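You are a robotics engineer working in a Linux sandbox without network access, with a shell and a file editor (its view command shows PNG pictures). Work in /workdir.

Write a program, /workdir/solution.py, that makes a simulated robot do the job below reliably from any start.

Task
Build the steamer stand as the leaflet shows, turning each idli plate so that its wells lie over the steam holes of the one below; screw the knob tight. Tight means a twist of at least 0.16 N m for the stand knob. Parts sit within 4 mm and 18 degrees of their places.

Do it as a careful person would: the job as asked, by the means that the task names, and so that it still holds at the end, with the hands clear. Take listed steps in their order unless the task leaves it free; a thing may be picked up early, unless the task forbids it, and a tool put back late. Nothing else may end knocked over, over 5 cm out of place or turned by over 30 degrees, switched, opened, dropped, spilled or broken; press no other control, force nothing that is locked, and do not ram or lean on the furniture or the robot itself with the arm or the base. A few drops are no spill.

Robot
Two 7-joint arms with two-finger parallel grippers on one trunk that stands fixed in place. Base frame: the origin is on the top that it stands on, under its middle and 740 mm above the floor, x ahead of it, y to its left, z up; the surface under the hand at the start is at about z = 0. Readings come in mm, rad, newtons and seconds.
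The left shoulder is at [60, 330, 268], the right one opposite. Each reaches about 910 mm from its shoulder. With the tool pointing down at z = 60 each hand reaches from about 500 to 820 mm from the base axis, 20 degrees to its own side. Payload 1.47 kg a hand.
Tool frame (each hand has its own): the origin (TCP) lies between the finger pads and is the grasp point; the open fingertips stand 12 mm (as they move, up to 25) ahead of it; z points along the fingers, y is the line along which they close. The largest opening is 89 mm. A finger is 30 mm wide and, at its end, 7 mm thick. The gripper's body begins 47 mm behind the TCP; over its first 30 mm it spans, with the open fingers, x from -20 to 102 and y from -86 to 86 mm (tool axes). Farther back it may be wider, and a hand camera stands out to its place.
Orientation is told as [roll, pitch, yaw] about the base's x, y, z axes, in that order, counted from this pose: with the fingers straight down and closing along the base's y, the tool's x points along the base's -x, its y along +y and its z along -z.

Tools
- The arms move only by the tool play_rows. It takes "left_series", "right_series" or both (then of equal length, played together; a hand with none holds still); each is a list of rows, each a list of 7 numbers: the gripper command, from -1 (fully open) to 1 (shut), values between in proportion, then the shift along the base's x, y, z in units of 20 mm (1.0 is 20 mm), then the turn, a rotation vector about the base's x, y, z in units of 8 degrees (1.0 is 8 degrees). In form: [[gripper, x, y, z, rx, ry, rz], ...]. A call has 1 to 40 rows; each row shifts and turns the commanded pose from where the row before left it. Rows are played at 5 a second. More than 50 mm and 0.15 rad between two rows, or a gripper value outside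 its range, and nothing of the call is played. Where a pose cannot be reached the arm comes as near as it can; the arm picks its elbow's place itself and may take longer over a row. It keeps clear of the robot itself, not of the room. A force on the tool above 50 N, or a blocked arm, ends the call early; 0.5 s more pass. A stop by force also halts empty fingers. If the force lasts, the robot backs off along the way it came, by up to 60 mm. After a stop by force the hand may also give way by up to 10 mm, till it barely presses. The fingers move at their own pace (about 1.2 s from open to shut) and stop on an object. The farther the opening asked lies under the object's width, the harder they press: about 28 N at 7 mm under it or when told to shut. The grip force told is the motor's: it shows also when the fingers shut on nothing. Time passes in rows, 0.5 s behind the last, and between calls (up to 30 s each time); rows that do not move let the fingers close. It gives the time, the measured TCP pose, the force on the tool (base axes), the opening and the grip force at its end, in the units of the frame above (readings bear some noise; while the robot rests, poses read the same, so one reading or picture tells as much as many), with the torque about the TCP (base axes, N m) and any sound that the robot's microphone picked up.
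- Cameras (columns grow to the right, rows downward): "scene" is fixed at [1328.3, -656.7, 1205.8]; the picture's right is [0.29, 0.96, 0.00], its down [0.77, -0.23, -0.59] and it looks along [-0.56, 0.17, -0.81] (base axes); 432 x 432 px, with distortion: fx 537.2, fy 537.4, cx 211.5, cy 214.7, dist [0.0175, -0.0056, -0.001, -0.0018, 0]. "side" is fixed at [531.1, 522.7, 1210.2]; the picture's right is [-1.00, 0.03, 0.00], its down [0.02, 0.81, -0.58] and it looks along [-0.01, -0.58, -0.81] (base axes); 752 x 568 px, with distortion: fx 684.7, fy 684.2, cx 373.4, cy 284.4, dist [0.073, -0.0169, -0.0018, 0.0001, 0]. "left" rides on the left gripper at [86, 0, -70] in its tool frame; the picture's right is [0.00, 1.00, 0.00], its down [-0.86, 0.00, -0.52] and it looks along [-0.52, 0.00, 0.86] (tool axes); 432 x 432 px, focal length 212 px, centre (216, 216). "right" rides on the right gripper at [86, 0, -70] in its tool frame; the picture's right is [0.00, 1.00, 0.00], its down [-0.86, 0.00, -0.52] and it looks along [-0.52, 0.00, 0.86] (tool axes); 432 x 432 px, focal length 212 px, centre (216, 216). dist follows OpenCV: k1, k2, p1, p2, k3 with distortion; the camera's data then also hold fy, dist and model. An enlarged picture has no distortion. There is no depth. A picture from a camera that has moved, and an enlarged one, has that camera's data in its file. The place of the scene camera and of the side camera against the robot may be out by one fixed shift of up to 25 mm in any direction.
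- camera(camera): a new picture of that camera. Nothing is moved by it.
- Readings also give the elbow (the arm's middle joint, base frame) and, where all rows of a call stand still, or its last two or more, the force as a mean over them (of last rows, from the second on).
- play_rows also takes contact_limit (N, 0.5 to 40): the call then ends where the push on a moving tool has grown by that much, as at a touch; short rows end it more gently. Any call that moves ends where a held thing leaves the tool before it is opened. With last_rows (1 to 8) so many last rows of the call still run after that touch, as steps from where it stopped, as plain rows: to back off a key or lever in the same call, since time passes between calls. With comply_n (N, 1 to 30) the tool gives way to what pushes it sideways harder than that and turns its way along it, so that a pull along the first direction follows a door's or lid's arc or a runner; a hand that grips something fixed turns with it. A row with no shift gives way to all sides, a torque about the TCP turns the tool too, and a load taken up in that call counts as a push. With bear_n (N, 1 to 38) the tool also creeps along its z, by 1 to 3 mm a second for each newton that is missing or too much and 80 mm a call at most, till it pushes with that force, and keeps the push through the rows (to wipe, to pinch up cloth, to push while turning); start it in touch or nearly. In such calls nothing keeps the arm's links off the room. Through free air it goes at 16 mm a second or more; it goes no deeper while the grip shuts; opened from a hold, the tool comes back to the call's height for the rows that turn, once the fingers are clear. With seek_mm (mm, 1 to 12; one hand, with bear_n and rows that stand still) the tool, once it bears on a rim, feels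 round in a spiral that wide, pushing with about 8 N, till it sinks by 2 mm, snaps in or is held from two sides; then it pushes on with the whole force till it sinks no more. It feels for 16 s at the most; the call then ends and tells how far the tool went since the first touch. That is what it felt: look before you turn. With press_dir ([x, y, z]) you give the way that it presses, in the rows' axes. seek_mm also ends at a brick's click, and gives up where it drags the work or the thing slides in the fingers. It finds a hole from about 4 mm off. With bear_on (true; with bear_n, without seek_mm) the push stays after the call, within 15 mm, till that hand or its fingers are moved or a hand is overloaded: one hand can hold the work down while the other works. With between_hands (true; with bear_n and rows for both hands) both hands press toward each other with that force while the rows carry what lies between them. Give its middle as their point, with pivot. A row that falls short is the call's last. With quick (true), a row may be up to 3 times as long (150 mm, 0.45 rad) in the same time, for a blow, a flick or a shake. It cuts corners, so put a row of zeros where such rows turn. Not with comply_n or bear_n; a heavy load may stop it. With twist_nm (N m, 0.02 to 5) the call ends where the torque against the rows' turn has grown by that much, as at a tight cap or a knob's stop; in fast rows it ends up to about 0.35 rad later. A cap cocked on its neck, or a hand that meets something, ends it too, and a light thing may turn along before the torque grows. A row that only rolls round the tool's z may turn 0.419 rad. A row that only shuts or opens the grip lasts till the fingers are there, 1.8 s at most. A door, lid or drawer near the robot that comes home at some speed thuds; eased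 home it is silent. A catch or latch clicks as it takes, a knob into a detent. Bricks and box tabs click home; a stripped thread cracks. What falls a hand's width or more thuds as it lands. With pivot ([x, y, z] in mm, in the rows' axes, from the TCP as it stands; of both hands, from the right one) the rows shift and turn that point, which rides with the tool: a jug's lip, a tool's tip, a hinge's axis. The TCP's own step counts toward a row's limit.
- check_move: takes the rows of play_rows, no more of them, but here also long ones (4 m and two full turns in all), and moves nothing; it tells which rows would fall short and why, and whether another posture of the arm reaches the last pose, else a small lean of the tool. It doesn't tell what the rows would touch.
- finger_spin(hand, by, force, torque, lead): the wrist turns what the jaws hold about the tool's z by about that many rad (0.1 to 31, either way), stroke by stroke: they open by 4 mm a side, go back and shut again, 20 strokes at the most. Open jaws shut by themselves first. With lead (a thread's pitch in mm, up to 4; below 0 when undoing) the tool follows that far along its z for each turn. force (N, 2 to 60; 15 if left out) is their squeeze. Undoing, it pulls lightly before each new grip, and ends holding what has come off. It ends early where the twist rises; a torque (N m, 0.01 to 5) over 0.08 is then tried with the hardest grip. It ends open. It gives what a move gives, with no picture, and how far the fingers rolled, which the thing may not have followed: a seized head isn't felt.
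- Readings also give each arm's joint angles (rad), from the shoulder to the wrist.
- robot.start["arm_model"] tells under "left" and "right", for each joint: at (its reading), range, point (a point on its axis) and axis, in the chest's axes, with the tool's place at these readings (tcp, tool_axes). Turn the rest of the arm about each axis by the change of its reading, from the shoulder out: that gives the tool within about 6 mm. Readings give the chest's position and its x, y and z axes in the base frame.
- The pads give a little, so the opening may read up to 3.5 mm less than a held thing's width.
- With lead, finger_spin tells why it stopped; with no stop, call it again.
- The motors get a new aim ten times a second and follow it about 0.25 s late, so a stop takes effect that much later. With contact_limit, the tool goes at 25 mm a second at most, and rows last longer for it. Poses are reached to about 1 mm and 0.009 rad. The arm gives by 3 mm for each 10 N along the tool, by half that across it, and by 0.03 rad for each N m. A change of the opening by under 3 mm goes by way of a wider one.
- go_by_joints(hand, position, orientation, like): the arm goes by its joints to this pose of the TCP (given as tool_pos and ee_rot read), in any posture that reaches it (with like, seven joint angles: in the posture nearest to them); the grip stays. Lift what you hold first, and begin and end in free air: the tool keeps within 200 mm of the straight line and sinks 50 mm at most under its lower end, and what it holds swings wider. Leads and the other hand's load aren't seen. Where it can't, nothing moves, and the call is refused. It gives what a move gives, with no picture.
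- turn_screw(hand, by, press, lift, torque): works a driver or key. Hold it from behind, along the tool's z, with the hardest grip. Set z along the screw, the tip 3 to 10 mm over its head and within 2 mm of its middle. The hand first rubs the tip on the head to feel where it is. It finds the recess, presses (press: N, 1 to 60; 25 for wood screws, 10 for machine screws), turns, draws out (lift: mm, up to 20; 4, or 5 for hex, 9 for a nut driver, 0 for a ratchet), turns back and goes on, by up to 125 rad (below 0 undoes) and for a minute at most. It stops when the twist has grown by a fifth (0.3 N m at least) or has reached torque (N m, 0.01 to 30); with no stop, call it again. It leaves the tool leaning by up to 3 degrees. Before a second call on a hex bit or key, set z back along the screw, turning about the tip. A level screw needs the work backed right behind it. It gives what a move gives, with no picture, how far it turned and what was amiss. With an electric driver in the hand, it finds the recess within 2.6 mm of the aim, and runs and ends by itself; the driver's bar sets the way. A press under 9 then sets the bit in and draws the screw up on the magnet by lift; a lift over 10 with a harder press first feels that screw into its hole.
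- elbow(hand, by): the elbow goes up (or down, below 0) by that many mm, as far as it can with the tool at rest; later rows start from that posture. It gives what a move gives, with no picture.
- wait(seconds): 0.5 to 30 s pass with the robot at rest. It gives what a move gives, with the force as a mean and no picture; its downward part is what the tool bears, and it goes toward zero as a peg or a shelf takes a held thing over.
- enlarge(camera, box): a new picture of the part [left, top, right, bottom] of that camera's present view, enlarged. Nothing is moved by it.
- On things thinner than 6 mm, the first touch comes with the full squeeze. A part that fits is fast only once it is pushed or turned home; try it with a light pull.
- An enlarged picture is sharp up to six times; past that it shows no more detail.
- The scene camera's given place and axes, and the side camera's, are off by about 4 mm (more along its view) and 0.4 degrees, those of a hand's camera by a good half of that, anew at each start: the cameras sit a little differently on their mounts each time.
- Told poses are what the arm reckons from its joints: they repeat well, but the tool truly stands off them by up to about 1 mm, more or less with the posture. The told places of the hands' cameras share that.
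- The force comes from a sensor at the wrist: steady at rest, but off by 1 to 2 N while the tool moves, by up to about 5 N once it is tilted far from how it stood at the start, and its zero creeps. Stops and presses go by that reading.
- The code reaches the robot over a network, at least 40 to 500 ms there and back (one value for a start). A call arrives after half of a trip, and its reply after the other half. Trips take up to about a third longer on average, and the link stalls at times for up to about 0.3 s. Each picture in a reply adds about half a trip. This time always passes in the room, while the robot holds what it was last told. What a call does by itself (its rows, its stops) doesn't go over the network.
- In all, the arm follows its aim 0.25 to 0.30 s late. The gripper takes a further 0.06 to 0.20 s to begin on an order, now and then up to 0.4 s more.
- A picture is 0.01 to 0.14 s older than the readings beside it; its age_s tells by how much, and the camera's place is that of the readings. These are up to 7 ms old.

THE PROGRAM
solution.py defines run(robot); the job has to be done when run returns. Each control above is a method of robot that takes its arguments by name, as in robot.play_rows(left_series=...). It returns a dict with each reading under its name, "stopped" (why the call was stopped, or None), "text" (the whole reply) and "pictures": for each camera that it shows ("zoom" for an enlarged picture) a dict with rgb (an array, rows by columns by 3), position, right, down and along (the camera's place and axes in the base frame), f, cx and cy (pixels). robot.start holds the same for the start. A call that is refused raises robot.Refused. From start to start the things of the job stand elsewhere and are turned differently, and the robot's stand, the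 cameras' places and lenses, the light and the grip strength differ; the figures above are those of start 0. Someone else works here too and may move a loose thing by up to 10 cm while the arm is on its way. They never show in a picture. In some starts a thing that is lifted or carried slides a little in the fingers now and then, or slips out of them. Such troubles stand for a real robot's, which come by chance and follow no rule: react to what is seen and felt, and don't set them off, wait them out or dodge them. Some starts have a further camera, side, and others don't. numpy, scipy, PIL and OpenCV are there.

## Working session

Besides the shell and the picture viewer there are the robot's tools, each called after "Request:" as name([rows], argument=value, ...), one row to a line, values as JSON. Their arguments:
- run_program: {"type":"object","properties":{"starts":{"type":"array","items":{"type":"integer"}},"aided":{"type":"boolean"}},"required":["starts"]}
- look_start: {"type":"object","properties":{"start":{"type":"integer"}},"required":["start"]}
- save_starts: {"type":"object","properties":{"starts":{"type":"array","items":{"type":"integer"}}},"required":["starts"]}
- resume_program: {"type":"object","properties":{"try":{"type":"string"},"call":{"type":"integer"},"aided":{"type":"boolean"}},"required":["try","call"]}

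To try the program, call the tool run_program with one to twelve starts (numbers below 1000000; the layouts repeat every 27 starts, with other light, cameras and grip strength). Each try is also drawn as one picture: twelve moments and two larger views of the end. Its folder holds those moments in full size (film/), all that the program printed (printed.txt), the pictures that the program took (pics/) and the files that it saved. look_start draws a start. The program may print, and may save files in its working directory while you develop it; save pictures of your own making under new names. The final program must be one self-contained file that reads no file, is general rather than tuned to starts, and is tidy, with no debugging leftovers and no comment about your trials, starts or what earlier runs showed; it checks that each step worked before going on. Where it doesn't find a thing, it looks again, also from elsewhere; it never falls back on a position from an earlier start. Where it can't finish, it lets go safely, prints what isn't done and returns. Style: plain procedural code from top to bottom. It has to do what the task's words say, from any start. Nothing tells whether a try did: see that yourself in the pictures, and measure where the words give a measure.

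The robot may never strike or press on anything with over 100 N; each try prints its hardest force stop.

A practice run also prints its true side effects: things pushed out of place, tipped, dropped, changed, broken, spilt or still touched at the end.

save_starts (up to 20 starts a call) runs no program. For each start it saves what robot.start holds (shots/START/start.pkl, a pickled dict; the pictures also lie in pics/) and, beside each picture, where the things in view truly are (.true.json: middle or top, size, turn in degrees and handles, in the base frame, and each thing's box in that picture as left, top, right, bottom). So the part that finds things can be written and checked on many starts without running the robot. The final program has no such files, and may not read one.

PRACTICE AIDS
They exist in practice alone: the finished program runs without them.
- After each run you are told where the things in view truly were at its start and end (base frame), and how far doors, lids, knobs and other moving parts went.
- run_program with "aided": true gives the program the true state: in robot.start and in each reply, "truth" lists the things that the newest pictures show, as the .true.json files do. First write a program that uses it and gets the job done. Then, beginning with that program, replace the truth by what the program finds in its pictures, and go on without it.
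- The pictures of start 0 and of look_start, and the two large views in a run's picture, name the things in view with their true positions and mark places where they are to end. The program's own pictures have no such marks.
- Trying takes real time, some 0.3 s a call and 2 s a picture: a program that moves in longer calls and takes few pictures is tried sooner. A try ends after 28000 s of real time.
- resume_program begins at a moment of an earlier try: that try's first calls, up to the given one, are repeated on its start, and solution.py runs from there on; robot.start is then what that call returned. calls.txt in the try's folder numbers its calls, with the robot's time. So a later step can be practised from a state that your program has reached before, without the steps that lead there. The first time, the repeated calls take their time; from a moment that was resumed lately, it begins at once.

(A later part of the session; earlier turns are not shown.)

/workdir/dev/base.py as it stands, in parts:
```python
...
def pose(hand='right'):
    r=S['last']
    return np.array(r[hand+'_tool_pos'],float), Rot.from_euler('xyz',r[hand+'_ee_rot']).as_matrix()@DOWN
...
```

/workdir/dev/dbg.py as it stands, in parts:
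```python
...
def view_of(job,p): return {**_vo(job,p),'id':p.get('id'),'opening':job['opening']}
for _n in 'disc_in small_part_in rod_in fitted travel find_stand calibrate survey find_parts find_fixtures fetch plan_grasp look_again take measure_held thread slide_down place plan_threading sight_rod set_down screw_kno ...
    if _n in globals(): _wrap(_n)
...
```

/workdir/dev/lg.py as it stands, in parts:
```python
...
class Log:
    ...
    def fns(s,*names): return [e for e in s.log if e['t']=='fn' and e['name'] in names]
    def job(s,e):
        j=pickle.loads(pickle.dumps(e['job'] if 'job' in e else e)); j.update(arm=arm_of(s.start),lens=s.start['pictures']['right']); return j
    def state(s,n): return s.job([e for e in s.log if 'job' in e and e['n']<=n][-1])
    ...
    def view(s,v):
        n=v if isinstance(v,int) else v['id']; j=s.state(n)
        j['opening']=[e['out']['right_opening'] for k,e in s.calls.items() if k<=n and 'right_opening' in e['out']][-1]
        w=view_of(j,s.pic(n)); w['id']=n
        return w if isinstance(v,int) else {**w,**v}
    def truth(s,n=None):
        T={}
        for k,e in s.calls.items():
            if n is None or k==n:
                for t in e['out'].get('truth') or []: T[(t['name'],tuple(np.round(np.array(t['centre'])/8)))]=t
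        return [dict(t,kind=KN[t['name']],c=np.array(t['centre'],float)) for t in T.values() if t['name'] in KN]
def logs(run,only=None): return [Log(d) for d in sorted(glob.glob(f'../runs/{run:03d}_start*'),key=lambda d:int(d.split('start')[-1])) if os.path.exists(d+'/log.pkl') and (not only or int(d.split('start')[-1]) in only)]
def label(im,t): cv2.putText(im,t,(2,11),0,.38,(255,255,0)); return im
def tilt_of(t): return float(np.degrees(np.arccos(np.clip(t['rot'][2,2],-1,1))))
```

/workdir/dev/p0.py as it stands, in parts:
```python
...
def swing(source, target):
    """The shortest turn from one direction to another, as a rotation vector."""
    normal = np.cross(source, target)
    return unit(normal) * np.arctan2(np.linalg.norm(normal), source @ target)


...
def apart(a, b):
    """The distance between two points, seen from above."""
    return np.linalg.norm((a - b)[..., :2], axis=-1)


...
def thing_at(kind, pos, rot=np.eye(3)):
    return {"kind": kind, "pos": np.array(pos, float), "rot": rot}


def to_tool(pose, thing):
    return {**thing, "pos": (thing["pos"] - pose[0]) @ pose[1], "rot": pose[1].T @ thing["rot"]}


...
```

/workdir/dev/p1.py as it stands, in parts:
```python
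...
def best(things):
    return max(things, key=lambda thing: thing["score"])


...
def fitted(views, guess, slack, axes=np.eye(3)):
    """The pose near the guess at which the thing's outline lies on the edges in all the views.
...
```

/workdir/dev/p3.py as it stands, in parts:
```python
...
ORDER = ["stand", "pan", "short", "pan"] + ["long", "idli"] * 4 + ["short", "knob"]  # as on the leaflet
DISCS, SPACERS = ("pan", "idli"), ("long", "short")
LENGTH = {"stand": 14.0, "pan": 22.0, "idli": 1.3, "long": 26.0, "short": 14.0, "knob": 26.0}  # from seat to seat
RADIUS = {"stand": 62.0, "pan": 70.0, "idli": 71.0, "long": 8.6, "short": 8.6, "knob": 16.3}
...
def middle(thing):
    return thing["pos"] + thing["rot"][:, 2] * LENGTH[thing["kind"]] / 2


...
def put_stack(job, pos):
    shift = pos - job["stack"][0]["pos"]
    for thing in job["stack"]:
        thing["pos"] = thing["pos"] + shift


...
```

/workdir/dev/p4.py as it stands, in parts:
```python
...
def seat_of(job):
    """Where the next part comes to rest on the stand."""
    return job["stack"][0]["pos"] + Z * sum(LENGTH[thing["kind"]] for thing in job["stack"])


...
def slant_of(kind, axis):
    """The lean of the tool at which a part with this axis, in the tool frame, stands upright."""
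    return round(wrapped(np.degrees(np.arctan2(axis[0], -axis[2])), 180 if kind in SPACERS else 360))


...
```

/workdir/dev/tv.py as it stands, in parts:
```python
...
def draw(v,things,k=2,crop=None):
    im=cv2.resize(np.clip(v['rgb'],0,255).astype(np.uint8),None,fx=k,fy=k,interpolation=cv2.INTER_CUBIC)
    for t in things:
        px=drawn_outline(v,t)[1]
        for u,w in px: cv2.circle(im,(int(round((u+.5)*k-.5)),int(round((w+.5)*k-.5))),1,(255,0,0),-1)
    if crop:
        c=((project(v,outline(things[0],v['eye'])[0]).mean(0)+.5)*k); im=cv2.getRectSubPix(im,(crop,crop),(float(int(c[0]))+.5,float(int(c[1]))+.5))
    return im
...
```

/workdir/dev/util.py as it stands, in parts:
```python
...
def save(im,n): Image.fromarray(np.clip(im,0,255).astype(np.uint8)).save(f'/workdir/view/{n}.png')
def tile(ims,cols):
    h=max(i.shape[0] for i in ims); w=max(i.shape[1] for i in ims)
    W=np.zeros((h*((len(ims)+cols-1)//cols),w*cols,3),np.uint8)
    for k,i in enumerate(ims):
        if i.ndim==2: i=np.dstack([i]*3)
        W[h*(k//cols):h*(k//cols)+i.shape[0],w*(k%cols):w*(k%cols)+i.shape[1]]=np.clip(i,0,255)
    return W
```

```bash
cd /workdir/dev && python tr.py 12 81 54 62 | grep -v "enlarge\|rise"; python tr.py 12 81 196 203 | grep -v "enlarge\|rise"; echo; python tr.py 12 93 63 69 | grep -v "enlarge\|rise"; python tr.py 12 93 298 303 | grep -v "enlarge\|rise"; python tr.py 12 93 382 390 | grep -v "enlarge\|rise"; echo; python tr.py 12 84 298 303 | grep -v "enlarge\|rise"; python tr.py 12 92 353 364 f; python - <<'EOF'
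from lg import *
for L in logs(12):
    # moves of loose things that the robot did not make
    last=None; ev=[]
    T0=[dict(t,c=np.array(t['centre'],float)) for t in L.start['truth']]
    seen=[t['c'] for t in T0]
    for k,e in L.calls.items():
        for t in L.truth(k):
            if t['c'][2]<40 and t['kind'] not in('board',) and all(np.linalg.norm(t['c']-c)>6 for c in seen) and k>50 and apart(t['c'],L.end['stack'][0]['pos'])>15: ev.append((k,t['kind'],t['c'].astype(int).tolist(),t['tilt']))
            if t['c'][2]<40: seen.append(t['c']) if all(np.linalg.norm(t['c']-c)>6 for c in seen) else 0
    print(L.name,ev[:6])
EOF
```

```text
  54 small_part_in long (638.6,-334.8,5.3) tilt 0 s0.77 
  54 make_room None 
  54 plan_grasp short (404.4,-334.2,12.0) cost 95 open 31 lean 0 
  54 plan_grasp long (402.9,-478.9,-0.0) cost 93 open 31 lean 0 
  54 plan_grasp long (637.2,-332.7,0.0) cost 106 open 31 lean 0 
  54 add_part True cpu11
  54 fetch False 
  54 plan_grasp pan (677.0,-722.0,11.6) cost 130 open 20 lean 16 
55 68s play 1 (707.4,-467.2,341.2) F(-0.2,0.2,-0.2) o 20.7 
56 72s go_b  (599.4,-707.5,141.6) F(-0.1,0.0,0.1) o 20.7 
  56 look_again True 
  57 disc_in pan (677.8,-723.6,11.2) tilt 10 s0.71 
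  57 plan_grasp pan (677.7,-723.4,11.5) cost 126 open 20 lean 16 
  57 take False 
58 74s play 4 (600.0,-708.6,66.7) F(0.0,0.2,0.3) o 20.7 
59 77s play 8 contact=6 (607.9,-706.2,36.5) F(-0.1,0.1,0.0) o 20.7 
60 79s play 1 (607.8,-706.3,36.7) F(0.0,0.2,0.1) o 4.4 
61 80s play 4 (607.4,-705.8,80.7) F(-0.1,0.2,-1.1) o 4.4 
62 82s play 4 (600.3,-708.8,141.7) F(0.0,0.2,0.0) o 0.0 
  62 measure_held False 
196 296s go_b  (405.7,-488.4,319.3) F(0.2,0.7,-0.5) o 30.8 
197 298s go_b  (404.9,-487.9,138.1) F(0.3,0.3,0.0) o 30.8 
  197 look_again True 
  198 small_part_in long (403.9,-479.4,-0.5) tilt 0 s0.67 
  198 plan_grasp long (404.1,-480.0,-0.0) cost 101 open 31 lean 40 
  198 take False 
199 300s play 3 (407.2,-488.8,64.6) F(0.3,0.3,0.0) o 30.8 
200 302s play 8 contact=6 (406.0,-488.5,33.0) F(0.1,0.5,-0.1) o 30.8 
201 304s play 1 (406.0,-488.5,33.2) F(0.0,0.5,0.3) o 18.1 
202 306s play 4 (405.6,-489.0,78.3) F(0.1,0.6,-0.7) o 18.1 
203 307s play 4 (405.9,-488.9,138.4) F(0.1,0.4,-0.2) o 0.0 
  203 measure_held False 

63 57s play 1 (707.6,-466.3,341.1) F(0.2,-0.1,0.4) o 20.3 
64 60s go_b  (666.8,-633.4,148.8) F(0.0,0.2,0.5) o 20.3 
  64 look_again True 
  65 disc_in pan (722.0,-683.0,12.2) tilt 0 s0.73 
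  65 plan_grasp pan (722.0,-683.0,12.2) cost 130 open 20 lean 8 
  65 take False 
66 62s play 3 (667.8,-633.3,75.8) F(0.2,-0.1,0.7) o 20.3 
67 64s play 8 contact=6 (668.8,-636.7,41.7) F(0.2,0.2,0.7) o 20.3 
68 65s play 1 (668.9,-636.7,42.2) F(0.0,0.1,0.3) o 20.3 
69 66s play 4 (667.5,-633.6,73.2) F(0.2,0.2,0.5) o 20.3 
298 379s go_b  (669.7,-197.2,137.5) F(-0.4,-0.5,-0.1) o 30.8 
  298 look_again True 
  299 small_part_in long (671.2,-208.1,0.2) tilt 0 s0.84 
  299 plan_grasp long (671.2,-208.3,0.0) cost 127 open 31 lean 24 
  299 take False 
300 381s play 4 (671.0,-198.2,62.8) F(-0.1,0.3,0.3) o 30.8 
301 383s play 8 contact=6 (671.4,-197.5,32.9) F(-0.1,0.0,0.0) o 30.8 
302 384s play 1 (671.5,-197.4,33.2) F(-0.3,-0.3,0.3) o 16.8 
303 386s play 4 (671.3,-196.8,78.5) F(-0.3,-0.1,0.0) o 5.9 
  382 disc_in idli (515.4,-367.6,156.1) tilt 0 s0.76 
  382 add_part False cpu56
  382 fetch False 
  382 plan_grasp long (688.8,-427.5,12.0) cost 121 open 31 lean 0 
383 478s play 1 (576.8,-423.6,315.4) F(-0.5,-0.1,0.3) o 30.8 
384 480s go_b  (688.4,-427.8,151.5) F(-0.2,-0.6,-0.6) o 30.8 
  384 look_again True 
  385 small_part_in long (689.6,-428.1,12.6) tilt 0 s0.67 
  385 plan_grasp long (689.4,-428.2,12.0) cost 120 open 31 lean 0 
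  385 take False 
386 481s play 3 (689.9,-428.5,77.8) F(0.1,-0.2,0.3) o 30.8 
387 484s play 8 contact=6 (690.0,-428.5,48.5) F(-0.4,-0.3,0.1) o 30.8 
388 485s play 1 (690.0,-428.5,48.6) F(-0.4,-0.5,-0.2) o 0.0 
389 486s play 1 (690.0,-428.5,48.6) F(-0.5,-0.5,0.0) o 30.8 
390 488s play 3 (689.1,-428.4,77.2) F(-0.2,-0.3,-0.1) o 30.8 

298 499s go_b  (346.7,35.7,150.8) F(1.9,0.6,-0.9) o 30.8 
  298 look_again True 
  299 small_part_in long (340.3,33.0,12.0) tilt 0 s0.65 
  299 plan_grasp long (340.3,33.0,12.0) cost 129 open 31 lean 32 
  299 take False 
300 501s play 4 (347.6,34.9,75.9) F(1.7,0.5,-0.6) o 30.8 
301 504s play 8 contact=6 (349.2,34.9,44.2) F(2.0,0.6,-0.8) o 30.8 
302 505s play 1 (349.1,35.0,44.4) F(1.8,0.6,-0.7) o 0.0 
303 507s play 1 (349.1,35.0,44.4) F(1.9,0.5,-0.7) o 30.8 
  353 rod_in tip (510.9,-305.9,0.2) tilt 0 s0.71 
  355 rod_in tip (510.8,-306.1,0.0) tilt 0 s0.62 
  355 measure_held True 
  356 thread True 
  359 measure_held True 
  360 slide_down None 
  361 measure_held True 
  362 rise True 
  363 set_down None 
  363 set_down None 
81 [(175, 'pan', [882, -598, 37], 13), (203, 'long', [447, -532, 11], 99), (204, 'long', [436, -532, 8], 90)]
84 [(113, 'pan', [868, -524, 30], 6), (144, 'long', [713, -735, 31], 75), (146, 'long', [712, -732, 20], 90), (284, 'long', [340, 32, 29], 0), (300, 'long', [329, -17, 25], 0), (453, 'long', [339, 35, 21], 92)]
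85 [(279, 'long', [314, 74, 26], 89), (319, 'long', [206, -35, 25], 90), (370, 'long', [314, 73, 20], 90), (406, 'long', [341, 46, 24], 89)]
88 [(117, 'pan', [861, -592, 37], 13), (198, 'long', [451, -78, 26], 69), (200, 'long', [451, -82, 20], 90), (257, 'long', [450, -75, 20], 90), (627, 'long', [472, -116, 33], 101), (628, 'long', [470, -113, 20], 90)]
92 [(114, 'pan', [874, -436, 30], 6)]
93 [(171, 'pan', [872, -544, 31], 7), (303, 'long', [650, -203, 15], 12), (386, 'long', [724, -492, 25], 0), (387, 'long', [735, -511, 25], 0)]
```

```bash
cd /workdir/dev && python - <<'EOF'
from lg import *
for L in logs(12)+logs(11):
    o=[]
    for e in L.fns('take')[:13]:
        g=e['args'][1]; cs=[L.calls[k] for k in range(e['n']+1,e['end']+1) if 'right_opening' in L.calls[k]['out']]
        h=to_tool(g['pose'],g['thing']); k=h['kind']
        err=np.array(cs[1]['out']['right_tool_pos'])-g['pose'][0]
        if k in DISCS: o.append(f"{k[0]}:{cs[2]['out']['right_opening']}>{cs[-1]['out']['right_opening']} e{np.linalg.norm(err):.1f}")
        else:
            h2=L.state(e['end']+0)['held']; s2=[x for x in L.log if 'job' in x and x['n']>=e['end'] and x['job']['held']]
            o.append(f"{k[0]}{slant_of(k,h['rot'][:,2])}{middle(h)[[0,2]].round().astype(int).tolist()}:{cs[2]['out']['right_opening']}>{cs[-1]['out']['right_opening']}"+(f"/{slant_of(k,s2[0]['job']['held']['rot'][:,2])}" if e['out'] and s2 else ''))
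    print(L.name,' '.join(o))
L=logs(12,[93])[0]; print(L.fns('take')[0]['args'][1]['pose'][0], L.calls[67]['out']['text'][:200])
EOF
python tr.py 12 92 357 363 | grep -v "enlarge\|rise"; python tr.py 12 84 131 146 | grep -v "enlarge\|rise"
```

```text
81 p:4.4>0.0 e0.7 p:4.4>4.4 e1.1 s-40[12, 23]:18.1>18.1/-40 p:4.8>4.8 e0.7 l-40[6, 22]:18.1>0.0 l-40[6, 22]:17.7>17.7/-40 i:4.4>4.4 e1.0 l-32[10, 24]:18.1>18.1/-32 i:4.4>4.4 e0.5 l-24[-2, 23]:16.7>16.7/-24 i:4.4>4.4 e0.7 l75[10, 20]:16.7>16.7/74
84 p:4.8>4.8 e0.8 s-40[12, 23]:16.3>16.3/-40 p:4.3>4.3 e0.9 l-40[6, 22]:18.0>18.0/-55 l-40[6, 22]:17.6>17.6/-40 i:4.3>4.3 e0.7 l-32[0, 24]:18.0>18.0/-32 i:3.6>3.6 e0.5 l-24[-2, 23]:18.0>18.0/-24 l-32[4, 22]:0.0>30.8 l-24[-2, 23]:17.6>17.6/-24 i:4.3>4.3 e0.5 l75[-2, 23]:16.8>16.8/74
85 p:4.4>4.4 e0.7 s-40[12, 23]:18.0>18.0/-41 p:4.8>4.8 e0.4 l-40[10, 22]:16.8>16.8/-40 i:4.0>4.0 e0.8 l-32[0, 24]:18.0>18.0/-32 i:4.4>4.4 e0.6 l75[-2, 23]:16.8>16.8/75 l75[4, 22]:16.8>16.8/74 l75[-2, 23]:16.4>16.4/74 l75[-2, 23]:16.8>16.8/74 l75[-2, 23]:16.4>16.4/74 l75[-2, 23]:16.8>16.8/74
88 p:4.0>4.0 e0.4 s-40[12, 23]:18.0>18.0/-41 p:4.8>4.8 e1.8 l-40[6, 22]:17.6>17.6/-40 i:4.0>4.0 e1.1 l-32[0, 24]:16.8>16.8/-53 l75[-2, 23]:16.3>16.3/75 l-32[0, 24]:16.8>16.8/-32 i:4.3>4.3 e0.8 l-24[-2, 23]:16.8>16.8/-23 i:4.0>4.0 e0.3 l75[-2, 23]:16.8>16.8/75 l75[-2, 23]:16.3>16.3/75
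92 p:4.8>4.8 e0.5 s-40[12, 23]:18.0>18.0/-40 p:4.8>4.8 e0.4 l-40[6, 22]:17.6>17.6/-40 i:4.4>4.4 e0.8 l-40[6, 22]:17.6>17.6/-39 i:4.4>4.4 e1.0 l-24[-2, 23]:16.8>16.8/-22 l-40[14, 23]:18.0>18.0/-40
93 p:20.3>20.3 e2.9 p:3.8>3.8 e0.9 s-40[12, 23]:16.8>16.8/-40 p:4.5>4.5 e0.6 l-40[6, 22]:16.8>16.8/-39 i:3.8>3.5 e0.5 l-32[0, 24]:16.8>16.8/-31 i:4.5>4.5 e0.6 l-24[-2, 23]:16.8>0.0 l-24[-2, 23]:17.8>17.8/-24 i:3.8>3.8 e0.5 l0[0, 22]:0.0>30.8 l0[0, 22]:16.4>16.4/0
81 p:6.1>4.8 e1.2 s-40[12, 22]:16.7>16.7/-40
84 p:4.8>4.8 e1.7 s-40[12, 22]:17.6>17.6/-40 p:5.2>5.2 e1.6 l-40[6, 21]:16.8>16.8/-40 i:4.3>4.3 e0.6 l-22[-4, 25]:18.0>0.0 l-22[-4, 25]:16.3>16.3/-22
92 p:6.0>4.8 e1.0 s-40[14, 24]:18.0>18.0/-40 p:4.4>4.4 e0.7 l-40[6, 21]:17.6>17.6/-40 i:4.4>4.4 e1.2 i:4.4>4.4 e0.6 l-33[6, 21]:0.0>30.8 l-22[-4, 25]:16.8>16.8/-22
[ 670.36 -636.61   44.16] clock: 64.1
left_tool_pos: [379.1, 379.3, 339.6]
left_ee_rot: [0.002, 0.002, 0.597]
left_force: [0.1, -0.2, 0.0]
left_ft_torque: [0.04, 0.01, 0.0]
left_opening: 88.9
left_grasp_force: 0.0
left_joint a
357 553s play 2 (508.9,-310.2,271.1) F(-0.4,0.5,-1.1) o 18.0 
358 555s play 4 contact=4 (507.3,-310.1,255.2) F(0.0,0.7,-1.2) o 18.0 
359 557s play 8 contact=6 (508.0,-310.1,246.0) F(0.1,0.6,-1.1) o 18.0 
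  359 measure_held True 
  360 slide_down None 
361 561s play 15 contact=8 (508.7,-310.6,193.9) F(-0.1,0.6,0.1) o 18.0 stopped in row 13 (right hand): the force on the tool change
  361 measure_held True 
363 564s play 6 (507.7,-310.2,284.2) F(-0.2,0.7,-1.2) o 18.0 
  363 set_down None 
  363 set_down None 
  131 rod_in tip (537.7,-357.7,-0.5) tilt 0 s0.83 
  132 disc_in pan (538.0,-356.9,50.1) tilt 1 s0.72 
  132 add_part True cpu3
  132 fetch True 
  132 plan_grasp long (618.4,-285.7,-0.0) cost 88 open 31 lean 40 
133 218s play 1 (591.9,-296.1,292.5) F(0.0,0.0,0.3) o 30.8 
134 220s go_b  (618.4,-276.0,139.0) F(0.5,-0.4,1.6) o 30.8 
  134 look_again True 
  135 small_part_in long (617.6,-285.0,-0.0) tilt 0 s0.67 
  135 plan_grasp long (617.6,-285.0,-0.0) cost 87 open 31 lean 40 
  135 take True 
136 222s play 4 (617.3,-276.1,63.7) F(0.2,-0.7,2.0) o 30.8 
137 225s play 8 contact=6 (616.8,-275.1,33.8) F(0.1,-0.4,1.9) o 30.8 
138 226s play 1 (616.8,-275.0,34.1) F(0.4,-0.5,2.1) o 18.0 
139 228s play 6 (617.2,-275.4,108.7) F(0.3,-0.5,1.1) o 18.0 
140 230s play 2 (617.5,-274.9,138.9) F(0.2,-0.5,1.2) o 18.0 
  140 measure_held True 
  141 set_down None 
142 234s go_b  (704.6,-717.0,112.1) F(-0.7,-0.8,1.6) o 18.0 
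  142 measure_held True 
144 239s play 14 contact=5 (704.4,-718.3,46.4) F(-0.9,-0.7,1.4) o 18.0 
145 241s play 8 contact=2.5 (704.3,-718.3,41.7) F(-0.7,-0.4,2.5) o 18.0 stopped in row 8 (right hand): the force on the tool changed
  145 let_go None 
146 243s play 1 (704.4,-718.3,41.6) F(-0.9,-0.6,1.9) o 30.0 
```

```bash
cd /workdir/dev && cat > t17.py <<'EOF'
from lg import *
ims=[]; S={}
for L in logs(int(sys.argv[1])):
    prev=None
    for e in L.fns('measure_held','take'):
        if e['name']=='take': prev=None; continue
        if not e['job']['held'] or e['end']==e['n']: continue
        fs=[f for f in L.fns('fitted') if f['n']==e['end']][:5]; un=fs[0]['out']; b=best([f['out'] for f in fs[1:]]); k=un['kind']; pose=fs[0]['args'][0][0]['pose']
        f=un if un['score']>b['score']-.03 else b
        T=[t for t in L.truth(e['end']+1) if t['kind']==k]+[t for t in L.truth(e['end']) if t['kind']==k]
        T=[t for t in L.truth(e['end']) if t['kind']==k and np.linalg.norm(t['c']-middle(f))<30]
        d=np.linalg.norm(to_tool(pose,f)['pos']-e['job']['held']['pos']); a=np.degrees(np.linalg.norm(swing(to_tool(pose,f)['rot'][:,2],e['job']['held']['rot'][:,2])))
        S.setdefault(k,[]).append((f['score'],d,a))
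        if T:
            c=(T[0]['c']-pose[0])@pose[1]
            if prev is not None and np.linalg.norm(c-prev)>2.5: print('slide',L.name,e['n'],k,prev,c,T[0]['tilt'],round(tilt_of(f)))
            prev=c
        if k not in DISCS and (d>1.6 or a>4):
            print(L.name,e['n'],k,round(d,1),round(a),round(un['score'],2),round(b['score'],2),T and T[0]['tilt'],round(tilt_of(f))); v=L.view(e['end']); v['clear'][:]=1
            ims+=[draw(v,[un],1,300),draw(v,[b],1,300)]
for k,v in S.items(): print(k,len(v),np.percentile(v,[0,10,50,90,100],axis=0).T.round(2).tolist())
if ims: save(tile(ims[:10],5),'a')
EOF
python t17.py 12
```

```text
slide 81 107 pan [ 0.39 65.09 28.77] [-0.18 65.21 32.1 ] 1 1
slide 81 365 long [-2.54  0.3  22.76] [ 8.05 -0.71 48.58] 0 1
84 140 long 4.9 15 0.47 0.56 0 15
slide 84 142 long [ 4.48 -0.56 23.23] [ 6.72  1.55 23.52] 76 76
84 142 long 5.7 14 0.44 0.63 76 76
slide 84 365 long [-1.56  1.21 24.03] [10.1   2.74 49.61] 0 0
slide 84 580 long [-2.14 -0.21 23.41] [-1.81  0.02 26.2 ] 89 92
84 646 long 3.1 0 0.15 0.43 92 90
84 768 long 1.6 0 0.65 0.68 90 89
slide 84 830 long [-1.97  0.13 22.79] [-9.44  0.27 24.28] 95 96
84 830 long 8.7 6 0.09 0.52 95 96
slide 88 174 idli [ 0.85 67.18 28.79] [ 0.83 67.58 32.56] 1 1
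88 194 long 6.4 21 0.31 0.55 1 21
slide 88 196 long [-1.23  0.75 23.74] [ 0.19 -1.05 25.22] 69 69
88 196 long 7.6 21 0.29 0.65 69 69
88 253 long 2.7 3 0.36 0.63 93 92
slide 88 365 idli [-0.49 66.87 29.74] [-0.76 65.53 38.56] 5 5
88 627 long 7.2 22 0.15 0.31 [] 112
92 245 long 1.6 2 0.23 0.79 1 2
slide 92 361 long [13.15 -0.5  22.82] [28.85 -0.13 43.33] 0 0
pan 37 [[0.58, 0.62, 0.67, 0.71, 0.73], [0.06, 0.13, 0.91, 7.04, 14.57], [0.03, 0.09, 0.34, 5.87, 12.7]]
short 18 [[0.56, 0.7, 0.77, 0.88, 0.88], [0.08, 0.19, 0.41, 0.86, 1.31], [0.03, 0.07, 0.22, 0.76, 2.7]]
long 120 [[0.31, 0.56, 0.69, 0.79, 0.84], [0.01, 0.09, 0.4, 1.26, 8.7], [0.0, 0.05, 0.31, 1.73, 21.68]]
idli 49 [[0.64, 0.68, 0.75, 0.8, 0.82], [0.08, 0.17, 0.54, 2.02, 10.1], [0.06, 0.1, 0.47, 1.16, 5.37]]
```

View /workdir/view/a.png

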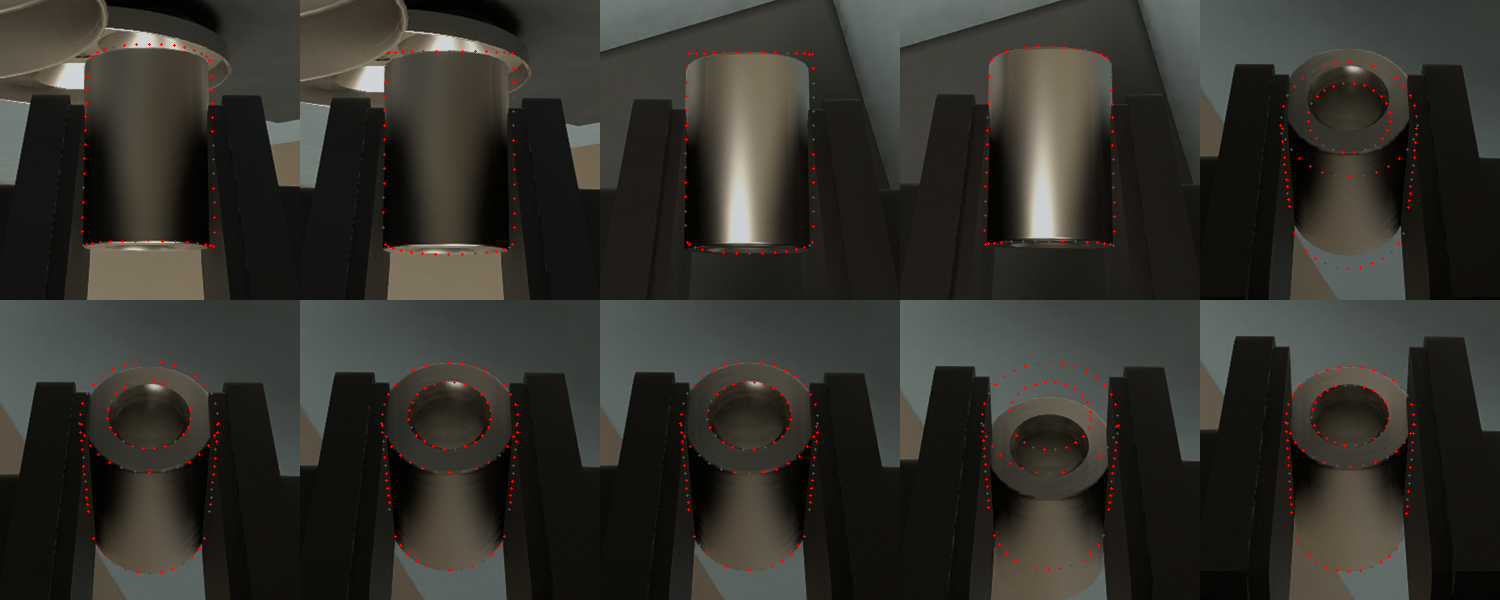

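```bash
cd /workdir/dev && python - <<'EOF'
from lg import *
ims=[]
for L in logs(12,[84,85,88,81]):
    es=[e for e in L.fns('sight_rod') if not e['out']][:1] or L.fns('sight_rod')[-1:]
    for e in es:
        for r in L.fns('rod_in'):
            if e['n']<r['n']<=e['end']:
                v=L.view(r['args'][0]); im=draw(v,[r['out']],1); im[v['clear']==0]=im[v['clear']==0]*[1,1,.6]+[0,0,90]; ims.append(label(cv2.resize(im,(300,300)),f"{L.name} {r['n']} {r['out']['score']:.2f}"))
save(tile(ims,4),'a')
for L in logs(12): print(L.name,np.percentile([r['out']['score'] for r in L.fns('rod_in')],[0,5,10,25,50]))
EOF
```

```text
81 [0.07 0.61 0.66 0.7  0.76]
84 [0.11 0.15 0.19 0.44 0.72]
85 [0.23 0.26 0.27 0.31 0.73]
88 [0.15 0.19 0.25 0.64 0.8 ]
92 [0.33 0.55 0.59 0.72 0.8 ]
93 [0.38 0.57 0.62 0.66 0.76]
```

View /workdir/view/a.png

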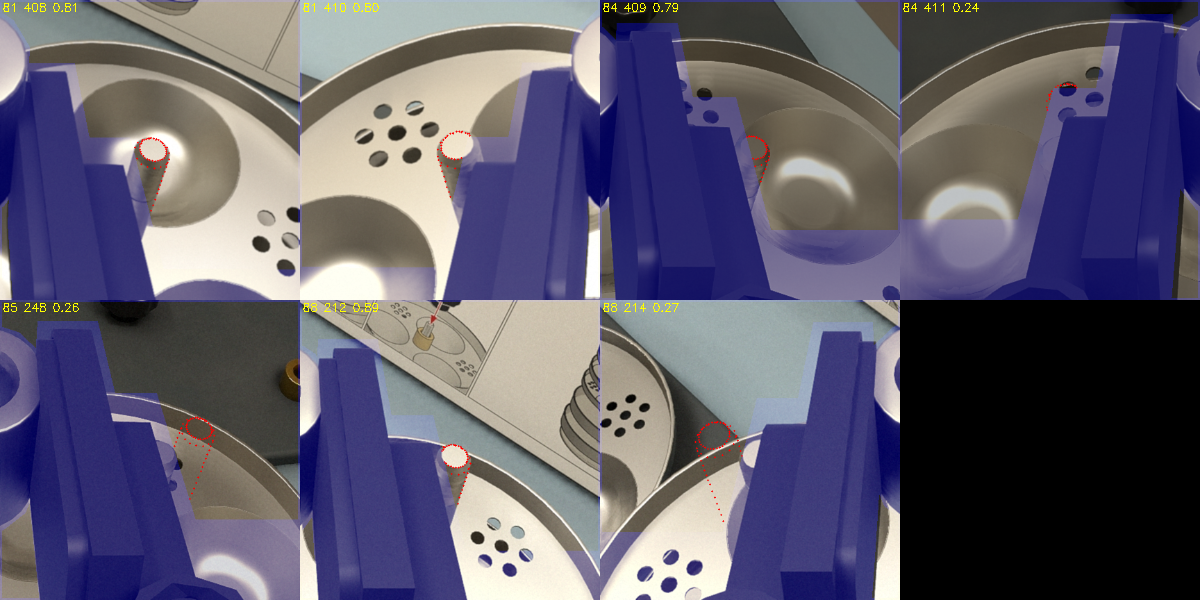

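```bash
cd /workdir/dev && python - <<'EOF'
s=open('p3.py').read()
s=s.replace('"idli": 1.3, "long"','"idli": 2.35, "long"')
open('p3.py','w').write(s)
from lg import *
R={}
for L in logs(12):
    for e in L.fns('part_on_seat'):
        k=e['args'][1]; j=L.job(e); v=L.view(e['end']); r=[r for r in L.fns('rod_in') if e['n']<r['n']<=e['end']][0]['out']
        if r['score']>.5: put_stack(j,r['pos'])
        R.setdefault('rod',[]).append(round(r['score'],2)); seat=seat_of(j)
        def sc(k,seat): return best(fitted([v],thing_at(k,seat+dz*Z),[1,1,1,0,0,0]) for dz in(0,-1.5,1.5))
        if k in DISCS:
            f=[d for d in L.fns('disc_in') if d['n']==e['end']][0]['out']; R.setdefault(k,[]).append((round(f['score'],2),round(f['pos'][2]-seat[2],1)))
            n=ORDER[len(j['stack'])+1]; R.setdefault('no '+n,[]).append(round(sc(n,seat+LENGTH[k]*Z)['score'],2))
        elif any(t['kind']==k and np.linalg.norm(t['c']-seat-LENGTH[k]/2*Z)<6 for t in L.truth(e['end'])):
            f=sc(k,seat); R.setdefault(k,[]).append((round(f['score'],2),round(f['pos'][2]-seat[2],1)))
for k,v in R.items(): print(k,np.array(sorted(v))[:(8 if k=='rod' else 30)].T)
EOF
```

```text
rod [0.14 0.23 0.33 0.38 0.38 0.39 0.42 0.44]
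pan [[ 0.67  0.68  0.7   0.7   0.72  0.72  0.72  0.74  0.75  0.77  0.78  0.79]
 [ 0.3  -0.2   0.6   1.5   0.1   0.2   0.6   0.1  -0.1  -0.1   0.7   0.9 ]]
no short [0.33 0.36 0.37 0.38 0.38 0.38]
short [[ 0.69  0.74  0.76  0.76  0.76  0.77  0.77  0.79]
 [ 1.5   0.8  -1.2   1.2   2.1   0.8   1.   -0.1 ]]
no long [0.1  0.13 0.14 0.14 0.14 0.15 0.15 0.16 0.17 0.18 0.19 0.2  0.21 0.23 0.24 0.24 0.25 0.25 0.26 0.27 0.29 0.3 ]
long [[ 0.19  0.6   0.6   0.62  0.63  0.65  0.65  0.66  0.67  0.67  0.68  0.68  0.69  0.7   0.71  0.71  0.71  0.72  0.72  0.73  0.73  0.73  0.74  0.74  0.77  0.78  0.79  0.79  0.79  0.81]
 [ 1.6   0.3   1.3   0.5  -0.1   0.4   2.3  -0.7  -0.1   0.3  -1.5   1.1   0.8   0.1  -0.1   0.4   2.1   0.1   1.    0.1   1.4   2.2   0.4   1.9  -0.5   0.8   0.    0.3   0.9   0.  ]]
idli [[ 0.66  0.68  0.68  0.68  0.7   0.72  0.72  0.73  0.73  0.74  0.75  0.75  0.76  0.77  0.78  0.79]
 [ 1.2   0.6   0.6   0.8   0.5   0.4   0.6  -0.    0.4   1.    0.4   0.6   1.6   0.4   0.3   1.2 ]]
```

```bash
cd /workdir/dev && python - <<'EOF'
from lg import *
ims=[]
for L in logs(12):
    n=0
    for r in L.fns('rod_in'):
        T=[t for t in L.truth(r['n']) if t['kind']=='stand']
        if not T or r['n']<50: continue
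        d=apart(T[0]['c'],r['out']['pos']); ctx=[e['name'] for e in L.fns('part_on_seat','find_stand','sight_rod') if e['n']<r['n']<=e['end']][-1]
        if (ctx!='sight_rod' and r['out']['score']<.52 and apart(T[0]['c'],r['args'][1])<15) or (d>3.5 and r['out']['score']>.42):
            n+=1
            if n>4: continue
            v=L.view(r['args'][0]); im=draw(v,[r['out']],1); im[v['clear']==0]=im[v['clear']==0]*[1,1,.6]+[0,0,90]; ims.append(label(im[100:-100,100:-100].copy(),f"{L.name} {r['n']} {ctx} {r['out']['score']:.2f} d{d:.0f}"))
print(len(ims)); save(tile(ims[:18],6),'a')
EOF
```

```text
12
```

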